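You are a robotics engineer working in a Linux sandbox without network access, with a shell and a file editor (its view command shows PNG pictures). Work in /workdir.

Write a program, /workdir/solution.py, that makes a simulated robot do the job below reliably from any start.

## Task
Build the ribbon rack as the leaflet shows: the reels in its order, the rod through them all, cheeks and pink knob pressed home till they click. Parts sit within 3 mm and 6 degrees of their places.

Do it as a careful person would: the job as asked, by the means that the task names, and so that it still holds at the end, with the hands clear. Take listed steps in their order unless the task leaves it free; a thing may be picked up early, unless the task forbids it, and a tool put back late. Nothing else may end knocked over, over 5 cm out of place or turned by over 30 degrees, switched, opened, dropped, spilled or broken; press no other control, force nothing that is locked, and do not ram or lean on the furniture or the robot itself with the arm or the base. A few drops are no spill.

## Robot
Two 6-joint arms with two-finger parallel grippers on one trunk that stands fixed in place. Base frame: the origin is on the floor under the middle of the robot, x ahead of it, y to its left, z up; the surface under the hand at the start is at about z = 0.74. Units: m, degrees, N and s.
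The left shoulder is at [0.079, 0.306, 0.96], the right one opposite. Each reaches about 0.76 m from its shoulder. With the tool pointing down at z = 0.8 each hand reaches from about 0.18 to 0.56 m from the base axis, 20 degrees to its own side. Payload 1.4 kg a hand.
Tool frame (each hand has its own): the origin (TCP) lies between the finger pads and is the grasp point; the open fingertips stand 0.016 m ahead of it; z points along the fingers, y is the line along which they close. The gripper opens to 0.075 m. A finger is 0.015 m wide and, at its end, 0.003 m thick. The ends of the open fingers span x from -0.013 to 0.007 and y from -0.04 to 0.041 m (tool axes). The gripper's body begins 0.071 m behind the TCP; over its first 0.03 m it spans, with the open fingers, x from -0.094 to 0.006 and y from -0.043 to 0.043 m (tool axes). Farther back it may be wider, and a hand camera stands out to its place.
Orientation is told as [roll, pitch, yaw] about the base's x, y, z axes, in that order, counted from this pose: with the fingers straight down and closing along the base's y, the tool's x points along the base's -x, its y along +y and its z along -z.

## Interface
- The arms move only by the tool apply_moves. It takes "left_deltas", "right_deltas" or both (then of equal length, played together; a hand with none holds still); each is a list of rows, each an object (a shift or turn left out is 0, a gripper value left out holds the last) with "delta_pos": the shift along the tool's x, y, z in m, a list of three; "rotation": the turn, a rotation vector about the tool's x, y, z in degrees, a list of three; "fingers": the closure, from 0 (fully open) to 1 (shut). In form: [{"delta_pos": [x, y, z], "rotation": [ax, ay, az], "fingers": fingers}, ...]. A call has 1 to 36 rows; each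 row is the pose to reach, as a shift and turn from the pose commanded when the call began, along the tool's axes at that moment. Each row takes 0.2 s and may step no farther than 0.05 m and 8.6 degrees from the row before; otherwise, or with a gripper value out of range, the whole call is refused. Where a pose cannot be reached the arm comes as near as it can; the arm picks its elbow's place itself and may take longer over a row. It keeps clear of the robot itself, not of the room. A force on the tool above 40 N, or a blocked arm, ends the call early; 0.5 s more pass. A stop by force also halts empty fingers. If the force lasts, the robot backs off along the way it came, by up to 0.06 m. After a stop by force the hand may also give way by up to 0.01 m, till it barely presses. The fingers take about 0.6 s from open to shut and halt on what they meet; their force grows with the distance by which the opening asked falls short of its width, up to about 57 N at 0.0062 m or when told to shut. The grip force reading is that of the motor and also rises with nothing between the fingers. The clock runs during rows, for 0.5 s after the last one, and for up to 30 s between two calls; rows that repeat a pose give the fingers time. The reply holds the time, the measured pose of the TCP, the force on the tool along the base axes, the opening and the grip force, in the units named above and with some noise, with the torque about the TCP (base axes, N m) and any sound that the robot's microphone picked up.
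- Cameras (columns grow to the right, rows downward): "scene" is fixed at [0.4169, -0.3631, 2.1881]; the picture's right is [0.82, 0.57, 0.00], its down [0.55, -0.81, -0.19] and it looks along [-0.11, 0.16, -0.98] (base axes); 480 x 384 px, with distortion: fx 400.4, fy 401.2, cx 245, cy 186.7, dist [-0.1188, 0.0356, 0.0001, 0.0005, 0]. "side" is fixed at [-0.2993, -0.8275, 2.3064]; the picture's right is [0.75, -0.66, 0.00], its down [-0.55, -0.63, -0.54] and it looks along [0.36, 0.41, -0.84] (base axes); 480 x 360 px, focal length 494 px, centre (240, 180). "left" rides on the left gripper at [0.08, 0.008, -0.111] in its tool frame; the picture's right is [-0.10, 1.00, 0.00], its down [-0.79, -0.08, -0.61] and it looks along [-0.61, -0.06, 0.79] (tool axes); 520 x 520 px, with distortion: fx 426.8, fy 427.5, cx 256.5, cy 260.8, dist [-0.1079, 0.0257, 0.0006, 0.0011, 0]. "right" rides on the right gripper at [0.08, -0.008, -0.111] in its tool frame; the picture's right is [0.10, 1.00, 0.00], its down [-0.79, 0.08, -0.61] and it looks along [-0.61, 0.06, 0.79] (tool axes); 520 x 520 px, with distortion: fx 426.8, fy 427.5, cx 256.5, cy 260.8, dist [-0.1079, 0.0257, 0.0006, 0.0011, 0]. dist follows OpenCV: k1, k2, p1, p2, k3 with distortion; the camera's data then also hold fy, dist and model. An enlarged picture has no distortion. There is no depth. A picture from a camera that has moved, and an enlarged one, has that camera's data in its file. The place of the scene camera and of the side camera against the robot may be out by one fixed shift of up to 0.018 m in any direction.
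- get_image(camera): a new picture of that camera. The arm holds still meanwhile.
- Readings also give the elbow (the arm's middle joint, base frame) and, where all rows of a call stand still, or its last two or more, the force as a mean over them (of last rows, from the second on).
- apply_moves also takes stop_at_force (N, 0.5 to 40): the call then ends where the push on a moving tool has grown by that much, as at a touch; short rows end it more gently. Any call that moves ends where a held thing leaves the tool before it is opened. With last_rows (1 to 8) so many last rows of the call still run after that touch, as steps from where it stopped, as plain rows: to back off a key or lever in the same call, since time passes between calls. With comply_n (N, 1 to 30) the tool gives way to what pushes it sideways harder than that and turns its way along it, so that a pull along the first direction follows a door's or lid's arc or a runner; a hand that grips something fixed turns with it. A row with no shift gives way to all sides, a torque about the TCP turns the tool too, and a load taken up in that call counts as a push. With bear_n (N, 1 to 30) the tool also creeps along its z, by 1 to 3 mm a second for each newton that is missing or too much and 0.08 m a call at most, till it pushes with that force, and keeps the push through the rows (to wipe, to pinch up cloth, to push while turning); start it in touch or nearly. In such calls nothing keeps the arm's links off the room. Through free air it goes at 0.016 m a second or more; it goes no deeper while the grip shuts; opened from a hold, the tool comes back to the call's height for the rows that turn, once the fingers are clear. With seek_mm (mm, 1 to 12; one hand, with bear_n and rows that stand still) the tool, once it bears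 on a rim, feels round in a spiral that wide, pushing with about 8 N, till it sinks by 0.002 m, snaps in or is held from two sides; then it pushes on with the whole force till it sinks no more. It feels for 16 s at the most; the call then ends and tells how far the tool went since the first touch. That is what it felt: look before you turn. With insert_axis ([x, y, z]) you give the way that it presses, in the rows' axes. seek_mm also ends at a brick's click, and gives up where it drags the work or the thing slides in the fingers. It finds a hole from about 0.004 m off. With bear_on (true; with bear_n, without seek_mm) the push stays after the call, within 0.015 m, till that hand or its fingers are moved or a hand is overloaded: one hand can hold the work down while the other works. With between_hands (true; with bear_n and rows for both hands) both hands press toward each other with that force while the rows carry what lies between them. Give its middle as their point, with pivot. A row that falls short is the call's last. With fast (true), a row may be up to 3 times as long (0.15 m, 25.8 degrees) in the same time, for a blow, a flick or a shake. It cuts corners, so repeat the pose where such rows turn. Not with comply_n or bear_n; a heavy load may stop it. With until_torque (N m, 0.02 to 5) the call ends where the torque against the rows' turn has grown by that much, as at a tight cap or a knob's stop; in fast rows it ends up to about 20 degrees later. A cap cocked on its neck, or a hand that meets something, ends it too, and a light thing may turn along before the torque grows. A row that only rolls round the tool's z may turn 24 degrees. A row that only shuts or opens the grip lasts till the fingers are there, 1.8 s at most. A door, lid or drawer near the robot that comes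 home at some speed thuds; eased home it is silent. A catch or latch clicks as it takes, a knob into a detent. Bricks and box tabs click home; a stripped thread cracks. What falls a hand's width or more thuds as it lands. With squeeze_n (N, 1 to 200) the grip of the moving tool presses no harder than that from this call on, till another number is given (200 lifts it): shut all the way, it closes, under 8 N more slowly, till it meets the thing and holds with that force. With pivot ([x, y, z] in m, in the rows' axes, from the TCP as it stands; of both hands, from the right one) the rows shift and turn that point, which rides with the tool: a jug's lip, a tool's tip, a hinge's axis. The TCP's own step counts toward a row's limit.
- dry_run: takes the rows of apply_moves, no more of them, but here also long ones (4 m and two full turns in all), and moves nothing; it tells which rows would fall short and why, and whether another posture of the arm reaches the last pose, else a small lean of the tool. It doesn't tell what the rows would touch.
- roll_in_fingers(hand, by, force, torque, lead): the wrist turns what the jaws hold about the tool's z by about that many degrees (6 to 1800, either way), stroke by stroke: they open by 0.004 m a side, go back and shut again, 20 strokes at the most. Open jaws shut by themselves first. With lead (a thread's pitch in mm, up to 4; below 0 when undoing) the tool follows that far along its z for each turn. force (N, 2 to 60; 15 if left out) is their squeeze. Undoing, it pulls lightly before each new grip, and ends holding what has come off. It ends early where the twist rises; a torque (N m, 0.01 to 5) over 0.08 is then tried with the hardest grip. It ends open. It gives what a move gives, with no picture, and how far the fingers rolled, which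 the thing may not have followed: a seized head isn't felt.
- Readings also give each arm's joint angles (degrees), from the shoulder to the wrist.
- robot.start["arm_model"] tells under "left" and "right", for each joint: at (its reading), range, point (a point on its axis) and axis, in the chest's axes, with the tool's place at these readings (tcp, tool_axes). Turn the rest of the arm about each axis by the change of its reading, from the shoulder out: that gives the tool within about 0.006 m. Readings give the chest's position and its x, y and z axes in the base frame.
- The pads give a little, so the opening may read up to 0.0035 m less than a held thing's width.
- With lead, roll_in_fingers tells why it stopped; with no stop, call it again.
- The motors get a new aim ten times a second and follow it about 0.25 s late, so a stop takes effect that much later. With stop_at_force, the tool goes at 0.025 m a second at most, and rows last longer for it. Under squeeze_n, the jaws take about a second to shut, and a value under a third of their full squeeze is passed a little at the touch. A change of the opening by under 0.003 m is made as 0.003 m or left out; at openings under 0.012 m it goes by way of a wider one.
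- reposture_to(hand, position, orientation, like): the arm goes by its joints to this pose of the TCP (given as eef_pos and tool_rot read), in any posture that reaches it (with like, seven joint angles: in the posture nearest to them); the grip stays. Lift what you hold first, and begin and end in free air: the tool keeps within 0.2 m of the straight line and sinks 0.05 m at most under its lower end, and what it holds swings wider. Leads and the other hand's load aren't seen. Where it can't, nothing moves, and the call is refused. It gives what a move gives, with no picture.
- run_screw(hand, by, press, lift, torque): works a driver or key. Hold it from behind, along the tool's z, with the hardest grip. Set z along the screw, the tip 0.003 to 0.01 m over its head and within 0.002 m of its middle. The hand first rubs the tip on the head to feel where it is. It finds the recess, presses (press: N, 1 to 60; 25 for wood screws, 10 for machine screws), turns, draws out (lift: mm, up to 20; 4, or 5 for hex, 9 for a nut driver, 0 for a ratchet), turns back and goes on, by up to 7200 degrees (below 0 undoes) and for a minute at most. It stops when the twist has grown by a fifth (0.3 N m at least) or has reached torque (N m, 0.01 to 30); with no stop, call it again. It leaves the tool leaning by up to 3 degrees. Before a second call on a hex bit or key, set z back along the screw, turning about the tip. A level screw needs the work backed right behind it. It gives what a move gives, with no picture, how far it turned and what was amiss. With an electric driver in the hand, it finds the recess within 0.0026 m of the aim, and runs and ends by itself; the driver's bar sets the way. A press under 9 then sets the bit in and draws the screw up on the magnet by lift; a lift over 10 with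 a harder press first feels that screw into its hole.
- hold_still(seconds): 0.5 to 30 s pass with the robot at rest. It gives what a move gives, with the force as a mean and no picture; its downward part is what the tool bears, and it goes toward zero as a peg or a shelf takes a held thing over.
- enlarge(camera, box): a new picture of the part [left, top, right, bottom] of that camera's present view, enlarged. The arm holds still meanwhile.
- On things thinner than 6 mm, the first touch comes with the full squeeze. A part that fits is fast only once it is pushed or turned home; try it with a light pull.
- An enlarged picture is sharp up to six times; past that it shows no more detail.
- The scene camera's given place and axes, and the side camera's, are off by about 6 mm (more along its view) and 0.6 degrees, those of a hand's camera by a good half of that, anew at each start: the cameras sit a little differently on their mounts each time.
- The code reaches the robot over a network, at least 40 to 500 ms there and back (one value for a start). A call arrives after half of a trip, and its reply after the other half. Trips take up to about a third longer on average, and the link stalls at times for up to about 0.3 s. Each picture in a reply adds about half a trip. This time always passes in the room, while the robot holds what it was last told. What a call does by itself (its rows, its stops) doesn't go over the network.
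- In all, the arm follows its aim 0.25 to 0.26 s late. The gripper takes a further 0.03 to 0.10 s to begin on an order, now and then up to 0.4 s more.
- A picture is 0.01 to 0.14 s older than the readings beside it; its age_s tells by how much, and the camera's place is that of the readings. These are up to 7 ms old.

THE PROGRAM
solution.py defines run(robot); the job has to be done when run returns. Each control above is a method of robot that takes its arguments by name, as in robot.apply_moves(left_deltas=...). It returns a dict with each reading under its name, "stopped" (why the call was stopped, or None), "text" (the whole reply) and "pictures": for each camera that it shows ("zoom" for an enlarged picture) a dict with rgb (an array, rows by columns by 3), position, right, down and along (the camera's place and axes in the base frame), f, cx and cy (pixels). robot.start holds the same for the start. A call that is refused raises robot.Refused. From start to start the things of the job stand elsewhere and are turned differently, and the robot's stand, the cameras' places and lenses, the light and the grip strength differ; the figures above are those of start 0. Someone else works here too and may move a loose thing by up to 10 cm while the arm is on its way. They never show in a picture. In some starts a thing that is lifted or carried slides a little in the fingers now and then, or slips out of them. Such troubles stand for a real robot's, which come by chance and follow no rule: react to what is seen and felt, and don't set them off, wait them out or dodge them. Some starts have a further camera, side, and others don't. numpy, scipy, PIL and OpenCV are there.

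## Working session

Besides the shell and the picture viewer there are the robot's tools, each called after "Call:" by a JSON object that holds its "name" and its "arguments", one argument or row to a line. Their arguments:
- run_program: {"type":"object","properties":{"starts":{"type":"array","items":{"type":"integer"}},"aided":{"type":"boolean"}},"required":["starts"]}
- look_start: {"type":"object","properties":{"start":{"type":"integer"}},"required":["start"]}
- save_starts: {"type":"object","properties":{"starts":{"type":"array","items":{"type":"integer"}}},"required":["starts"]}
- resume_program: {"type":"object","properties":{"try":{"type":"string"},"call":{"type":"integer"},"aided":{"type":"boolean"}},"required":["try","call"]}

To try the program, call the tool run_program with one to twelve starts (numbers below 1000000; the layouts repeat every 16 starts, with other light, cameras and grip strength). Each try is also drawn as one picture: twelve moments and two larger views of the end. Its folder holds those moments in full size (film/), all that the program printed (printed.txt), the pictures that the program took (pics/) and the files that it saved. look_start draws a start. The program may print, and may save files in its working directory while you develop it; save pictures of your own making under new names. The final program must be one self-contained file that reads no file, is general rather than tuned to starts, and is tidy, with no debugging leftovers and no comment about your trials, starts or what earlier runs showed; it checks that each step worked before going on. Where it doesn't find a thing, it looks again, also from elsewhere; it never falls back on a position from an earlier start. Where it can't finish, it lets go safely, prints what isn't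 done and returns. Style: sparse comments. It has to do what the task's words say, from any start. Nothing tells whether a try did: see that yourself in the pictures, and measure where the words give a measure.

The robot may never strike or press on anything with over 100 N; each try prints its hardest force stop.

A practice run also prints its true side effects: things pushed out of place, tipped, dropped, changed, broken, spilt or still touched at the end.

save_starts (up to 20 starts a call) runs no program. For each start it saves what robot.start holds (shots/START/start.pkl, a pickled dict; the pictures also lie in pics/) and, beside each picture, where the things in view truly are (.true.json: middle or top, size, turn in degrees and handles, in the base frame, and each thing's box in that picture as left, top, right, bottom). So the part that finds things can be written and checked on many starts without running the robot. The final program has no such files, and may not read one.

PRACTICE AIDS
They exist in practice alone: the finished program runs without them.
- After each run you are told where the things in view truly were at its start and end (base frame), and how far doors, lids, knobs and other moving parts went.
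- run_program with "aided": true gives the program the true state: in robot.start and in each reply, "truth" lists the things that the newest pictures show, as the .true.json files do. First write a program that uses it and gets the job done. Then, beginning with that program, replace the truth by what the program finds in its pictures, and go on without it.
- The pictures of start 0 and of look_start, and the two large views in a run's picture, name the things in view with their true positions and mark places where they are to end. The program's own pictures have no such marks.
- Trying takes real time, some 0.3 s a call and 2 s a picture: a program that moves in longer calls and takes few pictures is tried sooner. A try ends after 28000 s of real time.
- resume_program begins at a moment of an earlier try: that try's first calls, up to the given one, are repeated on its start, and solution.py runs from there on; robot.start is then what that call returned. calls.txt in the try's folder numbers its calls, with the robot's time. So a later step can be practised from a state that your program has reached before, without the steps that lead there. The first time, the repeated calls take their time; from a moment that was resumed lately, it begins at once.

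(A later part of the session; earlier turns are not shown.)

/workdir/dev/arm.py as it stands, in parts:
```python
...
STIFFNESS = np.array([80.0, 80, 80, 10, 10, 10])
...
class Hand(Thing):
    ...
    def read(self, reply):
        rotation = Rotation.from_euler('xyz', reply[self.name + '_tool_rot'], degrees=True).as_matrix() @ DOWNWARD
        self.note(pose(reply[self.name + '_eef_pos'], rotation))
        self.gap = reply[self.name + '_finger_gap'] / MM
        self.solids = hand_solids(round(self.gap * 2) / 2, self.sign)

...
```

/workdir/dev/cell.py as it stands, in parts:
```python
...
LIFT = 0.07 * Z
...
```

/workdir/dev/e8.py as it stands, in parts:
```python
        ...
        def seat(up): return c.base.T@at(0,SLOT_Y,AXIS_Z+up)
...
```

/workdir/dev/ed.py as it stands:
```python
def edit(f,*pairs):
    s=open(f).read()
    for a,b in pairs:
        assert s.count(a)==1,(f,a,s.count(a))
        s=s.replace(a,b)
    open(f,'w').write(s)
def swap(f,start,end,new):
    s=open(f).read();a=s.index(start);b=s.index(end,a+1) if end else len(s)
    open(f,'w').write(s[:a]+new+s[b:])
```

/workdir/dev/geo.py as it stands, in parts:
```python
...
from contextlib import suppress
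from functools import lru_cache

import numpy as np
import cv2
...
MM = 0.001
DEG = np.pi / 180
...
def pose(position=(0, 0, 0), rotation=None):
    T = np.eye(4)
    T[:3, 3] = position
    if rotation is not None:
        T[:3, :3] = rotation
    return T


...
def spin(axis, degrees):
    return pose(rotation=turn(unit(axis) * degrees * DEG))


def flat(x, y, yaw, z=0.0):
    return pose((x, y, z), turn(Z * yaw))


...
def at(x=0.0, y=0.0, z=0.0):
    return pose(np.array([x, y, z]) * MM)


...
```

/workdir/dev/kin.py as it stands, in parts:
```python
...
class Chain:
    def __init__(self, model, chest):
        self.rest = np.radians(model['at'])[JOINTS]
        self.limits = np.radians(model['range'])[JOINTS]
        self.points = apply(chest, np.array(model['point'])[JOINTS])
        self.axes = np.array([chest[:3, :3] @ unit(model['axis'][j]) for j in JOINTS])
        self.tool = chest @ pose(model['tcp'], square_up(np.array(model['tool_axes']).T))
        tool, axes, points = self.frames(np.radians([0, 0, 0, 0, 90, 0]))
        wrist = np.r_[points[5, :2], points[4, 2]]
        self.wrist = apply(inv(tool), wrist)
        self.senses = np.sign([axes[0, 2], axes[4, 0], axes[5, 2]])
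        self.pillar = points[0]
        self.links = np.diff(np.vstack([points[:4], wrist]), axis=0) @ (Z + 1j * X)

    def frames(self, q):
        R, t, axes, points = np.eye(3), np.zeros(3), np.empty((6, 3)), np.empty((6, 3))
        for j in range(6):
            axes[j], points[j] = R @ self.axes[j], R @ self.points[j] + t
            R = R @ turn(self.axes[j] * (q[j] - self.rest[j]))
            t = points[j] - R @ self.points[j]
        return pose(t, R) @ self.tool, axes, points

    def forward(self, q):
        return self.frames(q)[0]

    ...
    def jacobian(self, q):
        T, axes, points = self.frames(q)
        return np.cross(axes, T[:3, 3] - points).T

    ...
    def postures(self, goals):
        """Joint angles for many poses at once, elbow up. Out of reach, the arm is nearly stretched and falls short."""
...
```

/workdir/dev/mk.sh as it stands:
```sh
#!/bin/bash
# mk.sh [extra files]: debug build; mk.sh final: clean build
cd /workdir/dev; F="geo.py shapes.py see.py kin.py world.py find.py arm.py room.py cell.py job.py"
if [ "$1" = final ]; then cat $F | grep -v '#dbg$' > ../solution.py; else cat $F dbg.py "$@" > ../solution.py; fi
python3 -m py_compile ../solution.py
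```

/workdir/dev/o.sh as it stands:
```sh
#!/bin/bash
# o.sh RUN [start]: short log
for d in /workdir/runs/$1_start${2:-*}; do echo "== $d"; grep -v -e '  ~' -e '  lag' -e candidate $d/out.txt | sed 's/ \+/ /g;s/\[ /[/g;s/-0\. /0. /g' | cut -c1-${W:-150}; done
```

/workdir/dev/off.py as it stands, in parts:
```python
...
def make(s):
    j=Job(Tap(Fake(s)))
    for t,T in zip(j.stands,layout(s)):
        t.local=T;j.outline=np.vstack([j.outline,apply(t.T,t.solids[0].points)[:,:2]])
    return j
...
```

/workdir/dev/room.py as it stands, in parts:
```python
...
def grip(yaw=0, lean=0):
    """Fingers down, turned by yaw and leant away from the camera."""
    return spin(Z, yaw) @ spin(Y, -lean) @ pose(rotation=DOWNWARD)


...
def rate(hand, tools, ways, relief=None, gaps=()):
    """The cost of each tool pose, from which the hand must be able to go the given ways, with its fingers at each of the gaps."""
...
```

```bash
cd /workdir/dev && for s in 0 4 7; do echo == $s; W=170 ./o.sh 025 $s | tail -32; done; python3 - <<'E'
import pickle
L=pickle.load(open('/workdir/runs/025_start0/log.pkl','rb'))
print(L[276][2]['text'])
print(L[276][2].keys())
E
```

```text
== 0
[206] route rod 6.1 6.1 left yaw -102 lean 24 slope -20 24 True
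[211] reach [-0.6 1. -0.2 0. -0.1 0.4]
[212] grasped rod 22.4 [-2. 1.5 -1. -0.1 0. 0.5]
[218] aim [0.6 -0.7 0.5] [-0.1 -0.7 0. -0.1 -0.2 0.2]
[220] fed 180 [-1.2 177.8 -0.3 -0.2 0.3 0.2] base [-0.2 3.9 -0.1]
[222] fed 145 [-1.2 150.3 -1. 0. 0.4 0.2] base [-0.5 -2.1 0.1]
[224] fed 110 [-0.1 119. 1.4 0.5 -0.2 0. ] base [0.4 -3.8 0.3]
[226] fed 75 [-3.4 102.9 -5.9 1.3 0.9 1.7] base [-0.3 -3.8 -0.3]
[230] fed 75 [-2. 85.5 0.4 0.2 0.1 1.1] base [0.3 -1.6 0.1]
[234] fed 75 [1.3 80. 0.9 0.2 0.1 -0.4] base [-0.1 -0.4 -0.1]
[236] fed 42 [0.5 50.5 0.6 1. 0.2 0. ] base [0. 0. -0.1]
[238] fed 0 [-0.6 21.2 0. 0.8 0.8 0.6] base [0.1 -0.3 0.1]
[240] fed 0 [-0.5 13.6 0. 0.7 0.2 0.5] base [0.1 -0.4 0. ]
[242] fed 0 [-0.4 7.1 0. 0.2 0.6 0.4] base [0.1 -0.1 0. ]
[245] route knob 5.8 5.8 right yaw 86 lean 25 slope 0 24 True
[248] ends -6.8 10.26329
[251] reach [0. -1.2 -1.9 0.3 0.1 0. ]
[252] grasped knob 22.1 [-1.2 -0.9 -2.5 0.2 -0.2 0. ]
[260] reach [-1.4 -2.6 0.7 0.2 -0.3 0.4]
[261] grasped rod 22.7 [-2.2 -0.4 -0.5 -0.1 -0.5 0.4]
[263] rod [0.4 5.7 -0.1 0.1 0.5 0. ]
[266] aim [1.2 -6.9 2.8] [1.1 -6.9 2.8 0.1 -0.3 -0.5]
[269] aim [-0.5 -4.3 -0.5] [-0.5 -4.3 -0.5 0.1 -0.2 -0.2]
[271] fed [-0.1 0.1 -0.3 0.8 0.1 -0.5] [1.9 4.1 -0.1 0. 0.3 0.1]
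[272] press 8 [2.1 0.5 -2.6 -10.8 -3.7 0.5] [3.3 -1.5 1. 0.7 -8.9 1. ]
[273] press 11 [2.6 0.2 -3.3 -14. -5.5 0.4] [4. -1.4 1. 1.6 -11.7 0.8]
[274] press 14 [3.1 -0.1 -3.9 -17.2 -7. 0.4] [4.9 -1.4 1.1 2.1 -14.4 0.7]
[275] press 17 [3. -0.7 -3.4 -18. -7.7 0. ] [5.5 -0.4 0.8 3. -17.4 0.5]
[276] ! ['heard: snap, pop']
[276] press 20 [2.9 -0.8 -3.4 -17.9 -7.7 0.2] [6.1 -0.6 0.8 3.5 -20.1 0.4]
[279] ! ['heard: snap']
[286] inspect 10.0 9.3 9.0 7.5 9.2 10.0 9.2 3.0 9.9
== 4
[224] fed 145 [-1.2 153.9 -3.8 -1.1 0.9 0.3] base [-1.2 -4.9 0. ]
[226] fed 110 [-0.2 117.7 -2.4 -1. 0.5 0.2] base [0.9 -0.6 0.2]
[228] fed 75 [-1.7 102. -2.9 0.4 0.6 1.1] base [0.5 -6.6 0. ]
[232] fed 75 [-1.8 83.9 0.9 0.4 0.7 0.8] base [0.3 -0.4 0.7]
[234] fed 42 [0.9 47.1 0.6 0.5 0.2 -0.5] base [0.1 0.2 -0.2]
[236] fed 0 [-0.2 14.4 0.5 0.8 0.2 0.2] base [0.3 0.6 -0.2]
[238] fed 0 [-0.6 5.5 0.4 0.2 0.3 0.4] base [0.2 -0.5 -0.1]
[241] route knob inf 11.8 left yaw -4 lean 5 slope 0 24 False
[246] reach [1.1 -0.6 -0.2 0.2 0.3 0. ]
[247] grasped knob 23.3 [0.2 0.1 -0.5 -0.1 0.2 -0.1]
[248] lay knob 8.3 [299.1 79. 750.7] [2.8 9.6 0. ] yaw -16 lean 15 slope 0
[252] ! ["left hand out of reach, approached as far as the arm can: row 5 (row 5: the arm would meet the robot's body; short by 0.007 m and 2.0 degrees)"]
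[253] SETBACK a pose was out of reach
[263] lay knob 10.0 [269.3 231.5 750.7] [2.9 9.6 0. ] yaw -17 lean -5 slope 0
[271] laid knob [0.4 0.7 0.2 -0.4 0. 0.6]
[271] route knob 4.4 4.4 right yaw 74 lean 35 slope -0 24 True
[274] ends -7.7 10.137596
[277] reach [-1.4 1.5 -0.1 -0.2 0.5 0.1]
[278] grasped knob 22.6 [-3.3 -1.9 -1.6 0. 0.1 0.4]
[286] reach [-3.2 -0.8 0.1 0.2 0.1 0.4]
[287] grasped rod 22.6 [-4. -0.2 -1. 0. 0. 0.5]
[289] rod [0.2 3.7 0.5 0.2 0. 0.3]
[292] aim [4.1 -2.7 1.1] [4. -2.7 1.1 0.3 -0.3 -0.7]
[295] aim [0.4 -1.6 1.6] [0.3 -1.6 1.6 -0.2 0.5 -0.5]
[297] fed [0.7 0. 0.5 -0.2 0.5 -0.1] [-1. 4.4 0.6 0.5 0.2 0.4]
[298] press 8 [3.1 1. -1.9 -6.4 -9.2 0.9] [2.5 0.7 -1.8 -6.6 -6.4 0.6]
[299] press 11 [3.9 0.8 -2.1 -8. -11.7 0.9] [3.1 0.6 -2.1 -8.1 -8.9 0.4]
[300] press 14 [4.6 0.7 -2.4 -9.6 -14.1 1. ] [3.7 0.4 -2.4 -9.8 -11.2 0.5]
[301] ! ['heard: snap, pop']
[301] press 17 [5.2 0.1 -1.8 -12. -16.7 0.8] [4.2 -0.1 -2.1 -12.2 -13.7 0.4]
[304] ! ['heard: snap']
[311] inspect 10.0 10.0 9.8 7.0 9.6 7.6 10.0 10.0 7.6
== 7
[176] grasped knob 23.4 [-0.6 0.2 -0.3 0.2 -0.2 -0.1]
[177] lay knob 8.9 [321. -18.9 751. ] [1.1 9.9 0. ] yaw -6 lean 15 slope -0
[185] laid knob [-2.1 0.3 0. 0. 0. -0.3]
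[185] route rod 1.8 1.8 left yaw -85 lean 30 slope -0 24 True
[190] reach [0. 0.8 0.9 -0.1 0.2 0.1]
[191] grasped rod 22.7 [-0.8 1.3 0.1 -0.2 0.2 0.1]
[197] aim [1.7 -1.4 3.3] [1.2 -1.4 3. -0.1 -0.2 0.1]
[200] aim [0.2 -5.4 -1.6] [-1.7 -5.4 -1.4 0.1 0.6 0.5]
[202] fed 180 [-2. 184.5 -0.1 -0.3 0.3 0.4] base [-0.2 -3.3 -0.2]
[204] fed 145 [0.3 151.7 -2.5 -0.9 0.1 0. ] base [0.1 -4.5 0.1]
[206] fed 110 [-1.5 116.8 -0.6 -0.4 0.9 0.7] base [-0.2 -0.6 0. ]
[208] fed 75 [-0.5 84.4 0.4 0.2 0.7 0.3] base [0.3 0.9 0.4]
[210] fed 42 [-2.1 70.9 -2.1 1. 1.7 1.3] base [0.2 -0.1 0.3]
[214] fed 42 [-3.1 58.4 0.1 1.2 1.1 2.3] base [0.1 -0.9 -0.4]
[218] fed 42 [0.9 49.1 0.5 0.2 0.3 -0.6] base [0. -1.8 0. ]
[220] fed 0 [0.1 10.3 0.3 0.2 0.7 0.1] base [0.1 0.1 0.1]
[222] fed 0 [0.1 4.3 0.5 0.3 0.6 0.1] base [0.3 -0.1 0.1]
[225] route knob 4.9 4.9 right yaw 84 lean 25 slope 0 24 True
[228] ends -6.6 9.943905
[231] reach [1. 0.2 -0.1 -0.1 0.3 -0.1]
[232] grasped knob 22.4 [-0.6 0.5 -0.6 0. 0.1 -0.2]
[240] reach [0.5 -0.4 -0.3 0.2 0.3 -0.2]
[241] grasped rod 22.7 [-1.2 -0.5 -1.5 0.1 0.2 0. ]
[243] rod [0.5 2.3 0.6 0.2 0.2 -0.1]
[246] aim [0.3 -1.7 -0.5] [0.3 -1.7 -0.5 -0.1 0.1 0.2]
[248] fed [-0.3 -1.8 -0.8 0.5 0.1 -0.4] [0.2 3.3 0.4 0.5 0.3 -0.2]
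[249] press 8 [3. 1.2 -2.4 -7.4 -5.2 0.6] [3.7 -2. 0.9 -0.4 -9.3 0.8]
[250] press 11 [3.8 0.9 -2.8 -9.9 -7.5 0.6] [4.5 -1.9 0.8 0. -12.1 0.7]
[251] ! ['heard: pop']
[251] press 14 [4.6 0.7 -3.2 -12.3 -9.5 0.6] [5.4 -1.8 0.8 0.1 -14.8 0.7]
[254] ! ['heard: snap']
[261] inspect 10.0 10.0 8.3 9.0 7.9 10.0 9.9 6.7 9.1
time_s: 626.0
left_eef_pos: [0.3971, -0.0016, 0.8002]
left_tool_rot: [0.9, -25.2, -76.0]
left_contact_force: [-6.7, 17.0, 3.0]
left_mean force: [-5.75, 16.18, 3.25]
left_ft_torque: [0.06, -0.02, -0.1]
left_finger_gap: 0.0227
left_finger_force: 56.6
left_joint angles: [39.7, 37.9, 0.0, 96.8, 23.9, 76.1, -33.4]
left_elbow: [0.2001, 0.183, 1.168]
right_eef_pos: [0.4587, -0.1978, 0.804]
right_tool_rot: [-1.8, -25.4, 111.7]
right_contact_force: [9.2, -17.9, -2.2]
right_mean force: [8.76, -17.81, -1.39]
right_ft_torque: [-0.22, -0.04, 0.07]
right_finger_gap: 0.0221
right_finger_force: 57.6
right_joint angles: [9.9, 40.4, 0.0, 90.3, 52.9, 64.7, -102.2]
right_elbow: [0.2479, -0.2668, 1.161]
left joints allow a turn about the tool's z of: [80.0, -150.0]
right joints allow a turn about the tool's z of: [230.0, -10.0]
chest position: [-0.0, -0.0001, 0.9599]
chest axes: [[1.0, 0.0, 0.0], [0.0, 1.0, 0.0001], [0.0, -0.0001, 1.0]]
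heard: snap, pop
dict_keys(['stopped', 'text', 'time_s', 'left_eef_pos', 'left_tool_rot', 'left_contact_force', 'left_mean force', 'left_ft_torque', 'left_finger_gap', 'left_finger_force', 'left_joint angles', 'left_elbow', 'right_eef_pos', 'right_tool_rot', 'right_contact_force', 'right_mean force', 'right_ft_torque', 'right_finger_gap', 'right_finger_force', 'right_joint angles', 'right_elbow', "left joints allow a turn about the tool's z of", "right joints allow a turn about the tool's z of", 'chest position', 'chest axes', 'heard', 'pictures'])
```

```bash
cd /workdir/runs && for d in 025_start* 023_start*; do echo $d $(ls -tr --time-style=+%H:%M -l $d/ov_*.jpg | awk '{print $6}' | sed -n '1p;$p' | tr '\n' ' ') $(stat -c %y $d/film.png | cut -c12-16) $(wc -l < $d/calls.txt) $(grep -o '[0-9.]*s$' $d/out.txt | tr -d s | paste -sd+ | bc); done; tail -3 025_start0/calls.txt; ls 025_start0 | grep -v ov_ ; python3 - <<'E'
import pickle
L=pickle.load(open('/workdir/runs/025_start0/log.pkl','rb'))
print(repr(L[276][2]['heard']), 'heard' in L[275][2])
import collections
print(collections.Counter(l[0] for l in L), L[-1][2].get('time_s'))
print(sum(len(l[1].get('left_deltas',l[1].get('right_deltas',[]))) for l in L))
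print(L[0][2]['arm_model']['left']['range'])
E
```

```text
025_start0 14:57 15:16 00:00 287
025_start1 14:57 15:30 00:00 428
025_start4 14:57 15:21 00:00 312
025_start7 14:57 15:14 00:00 262
023_start0 14:18 14:22 00:00 82
023_start1 14:18 14:23 00:00 70
023_start14 14:18 14:23 00:00 81
023_start5 14:18 14:20 00:00 39
285 647.6 s apply_moves
286 647.6 s get_image
287 652.9 s apply_moves
calls.txt
film
film.png
log.pkl
out.txt
pics
printed.txt
solution.py
states.pkl
'snap, pop' False
Counter({'apply_moves': 194, 'get_image': 88, 'enlarge': 5, 'start': 1}) 652.9
1917
[[-148.0, 173.0], [-88.0, 118.0], [0.0, 0.0], [2.0, 175.0], [-88.0, 88.0], [2.0, 178.0], [-118.0, 118.0]]bash: bc: command not found
bash: bc: command not found
bash: bc: command not found
bash: bc: command not found
bash: bc: command not found
bash: bc: command not found
bash: bc: command not found
bash: bc: command not found
```

```bash
cd /workdir/dev && ./mk.sh && cat > t21.py <<'E'
from off import *
j=make(0)
for x,y,yaw in [(0.35,0,0),(0.42,0,0),(0.42,-0.1,-14),(0.45,0.05,10),(0.52,0,0),(0.52,0,-10),(0.52,0,10)]:
    base=flat(x,y,yaw*DEG,0.74)
    for hand,part,pt,sg in ((j.left,j.rod,7,1),(j.right,j.knob,-4,-1)):
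        row=[]
        for lean in (25,35,40,45,50,55):
            best=None
            for a in range(-30,31,10):
                T=base@part.seat@spin(Y,a)@at(0,pt,0)@grip(-sg*90,lean)@at(z=-5)
                c=rate(hand,T[None],[LIFT])[0]
                if np.isfinite(c):
                    q=hand.chain.postures(T);J=hand.chain.jacobian(q);d=base[:3,1]
                    s=np.linalg.norm(J@(d@J/STIFFNESS))/MM
                    if best is None or c<best[0]: best=(c,s)
            row.append(f'{lean}:{best[1]:.1f}({best[0]:.1f})' if best else f'{lean}:-')
        print(x,y,yaw,hand.name,*row)
E
OMP_NUM_THREADS=1 PYTHONPATH=.:$PYTHONPATH python3 t21.py
```

```text
0.35 0 0 left 25:5.5(0.1) 35:4.9(0.4) 40:4.5(0.7) 45:4.1(1.0) 50:3.8(1.4) 55:3.4(1.8)
0.35 0 0 right 25:5.5(0.1) 35:4.9(0.4) 40:4.5(0.7) 45:4.1(1.0) 50:3.8(1.4) 55:3.4(1.8)
0.42 0 0 left 25:5.5(0.1) 35:5.0(0.4) 40:4.7(0.7) 45:4.4(1.0) 50:4.2(1.4) 55:3.9(1.8)
0.42 0 0 right 25:5.5(0.1) 35:5.0(0.4) 40:4.7(0.7) 45:4.5(1.0) 50:4.2(1.4) 55:3.9(1.8)
0.42 -0.1 -14 left 25:6.0(0.1) 35:5.6(0.4) 40:5.4(0.7) 45:5.1(1.0) 50:4.9(1.4) 55:4.7(1.8)
0.42 -0.1 -14 right 25:5.2(0.1) 35:4.6(0.4) 40:4.3(0.7) 45:4.0(1.0) 50:3.7(1.4) 55:3.4(1.8)
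0.45 0.05 10 left 25:5.6(0.1) 35:5.1(0.4) 40:4.8(0.7) 45:4.4(1.0) 50:4.1(1.4) 55:3.8(1.8)
0.45 0.05 10 right 25:5.8(0.1) 35:5.5(0.4) 40:5.3(0.7) 45:5.0(1.0) 50:4.8(1.4) 55:4.6(1.8)
0.52 0 0 left 25:6.1(0.5) 35:5.7(0.5) 40:5.5(0.7) 45:5.3(1.0) 50:5.0(1.4) 55:4.8(1.8)
0.52 0 0 right 25:6.1(0.5) 35:5.7(0.5) 40:5.5(0.7) 45:5.3(1.0) 50:5.0(1.4) 55:4.8(1.8)
0.52 0 -10 left 25:6.2(0.6) 35:6.0(0.9) 40:5.8(1.1) 45:5.6(1.4) 50:5.4(1.8) 55:5.2(2.2)
0.52 0 -10 right 25:6.3(0.1) 35:5.8(0.4) 40:5.5(0.7) 45:5.2(1.0) 50:4.9(1.4) 55:4.6(1.8)
0.52 0 10 left 25:6.3(0.1) 35:5.8(0.4) 40:5.5(0.7) 45:5.2(1.0) 50:4.9(1.4) 55:4.6(1.8)
0.52 0 10 right 25:6.2(0.6) 35:6.0(0.9) 40:5.8(1.1) 45:5.6(1.4) 50:5.4(1.8) 55:5.2(2.2)
```

```bash
cd /workdir/dev && cat ed.py && cat > /tmp/p1.py <<'E'
from ed import *
edit('geo.py',("from functools import lru_cache\n","from functools import lru_cache\nfrom itertools import accumulate\n"))
edit('kin.py',("""        self.tool = chest @""","""        turns = np.cross(np.eye(3), self.axes[:, None])
        self.twists = np.pad(np.dstack([turns, np.cross(self.points, self.axes)]), ((0, 0), (0, 1), (0, 0)))
        self.tool = chest @"""))
swap('kin.py',"    def frames(self, q):","    def forward(",'''    def frames(self, q):
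        """The tool's pose, and each joint's axis with a point on it; for one posture or many."""
        angles = (q - self.rest)[..., None, None]
        moves = np.eye(4) + np.sin(angles) * self.twists + (1 - np.cos(angles)) * (self.twists @ self.twists)
        moves = np.stack(list(accumulate(np.moveaxis(moves, -3, 0), np.matmul)), -3)
        axes, points = ((moves[..., :3, :3] @ v[..., None])[..., 0] for v in (self.axes, self.points))
        return moves[..., 5, :, :] @ self.tool, axes, points + moves[..., :3, 3]

''')
edit('kin.py',("np.cross(axes, T[:3, 3] - points).T","np.cross(axes, T[..., None, :3, 3] - points).swapaxes(-1, -2)"))
E
cp kin.py /tmp/kin_old.py; PYTHONPATH=.:$PYTHONPATH python3 /tmp/p1.py && cat > /tmp/tk.py <<'E'
import pickle,time
exec(open('/workdir/dev/geo.py').read())
s=pickle.load(open('/workdir/shots/0/start.pkl','rb'))
cs=[]
for f in ('/tmp/kin_old.py','/workdir/dev/kin.py'):
    exec(open(f).read());cs.append(Chain(s['arm_model']['left'],pose(s['chest position'])))
q=np.random.rand(5,6)
for a,b in zip(cs[0].frames(q[0]),cs[1].frames(q[0])): print(abs(a-b).max())
print(abs(cs[0].jacobian(q[2])-cs[1].jacobian(q)[2]).max(), cs[1].jacobian(q[:0]).shape)
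for c in cs:
    t=time.time();[c.frames(q[0]) for _ in range(2000)];print((time.time()-t)/2000)
E
python3 /tmp/tk.py
```

```text
def edit(f,*pairs):
    s=open(f).read()
    for a,b in pairs:
        assert s.count(a)==1,(f,a,s.count(a))
        s=s.replace(a,b)
    open(f,'w').write(s)
def swap(f,start,end,new):
    s=open(f).read();a=s.index(start);b=s.index(end,a+1) if end else len(s)
    open(f,'w').write(s[:a]+new+s[b:])
3.642919299551295e-16
2.220446049250313e-16
4.440892098500626e-16
4.440892098500626e-16 (0, 3, 6)
9.586822986602783e-05
2.7124404907226563e-05
```

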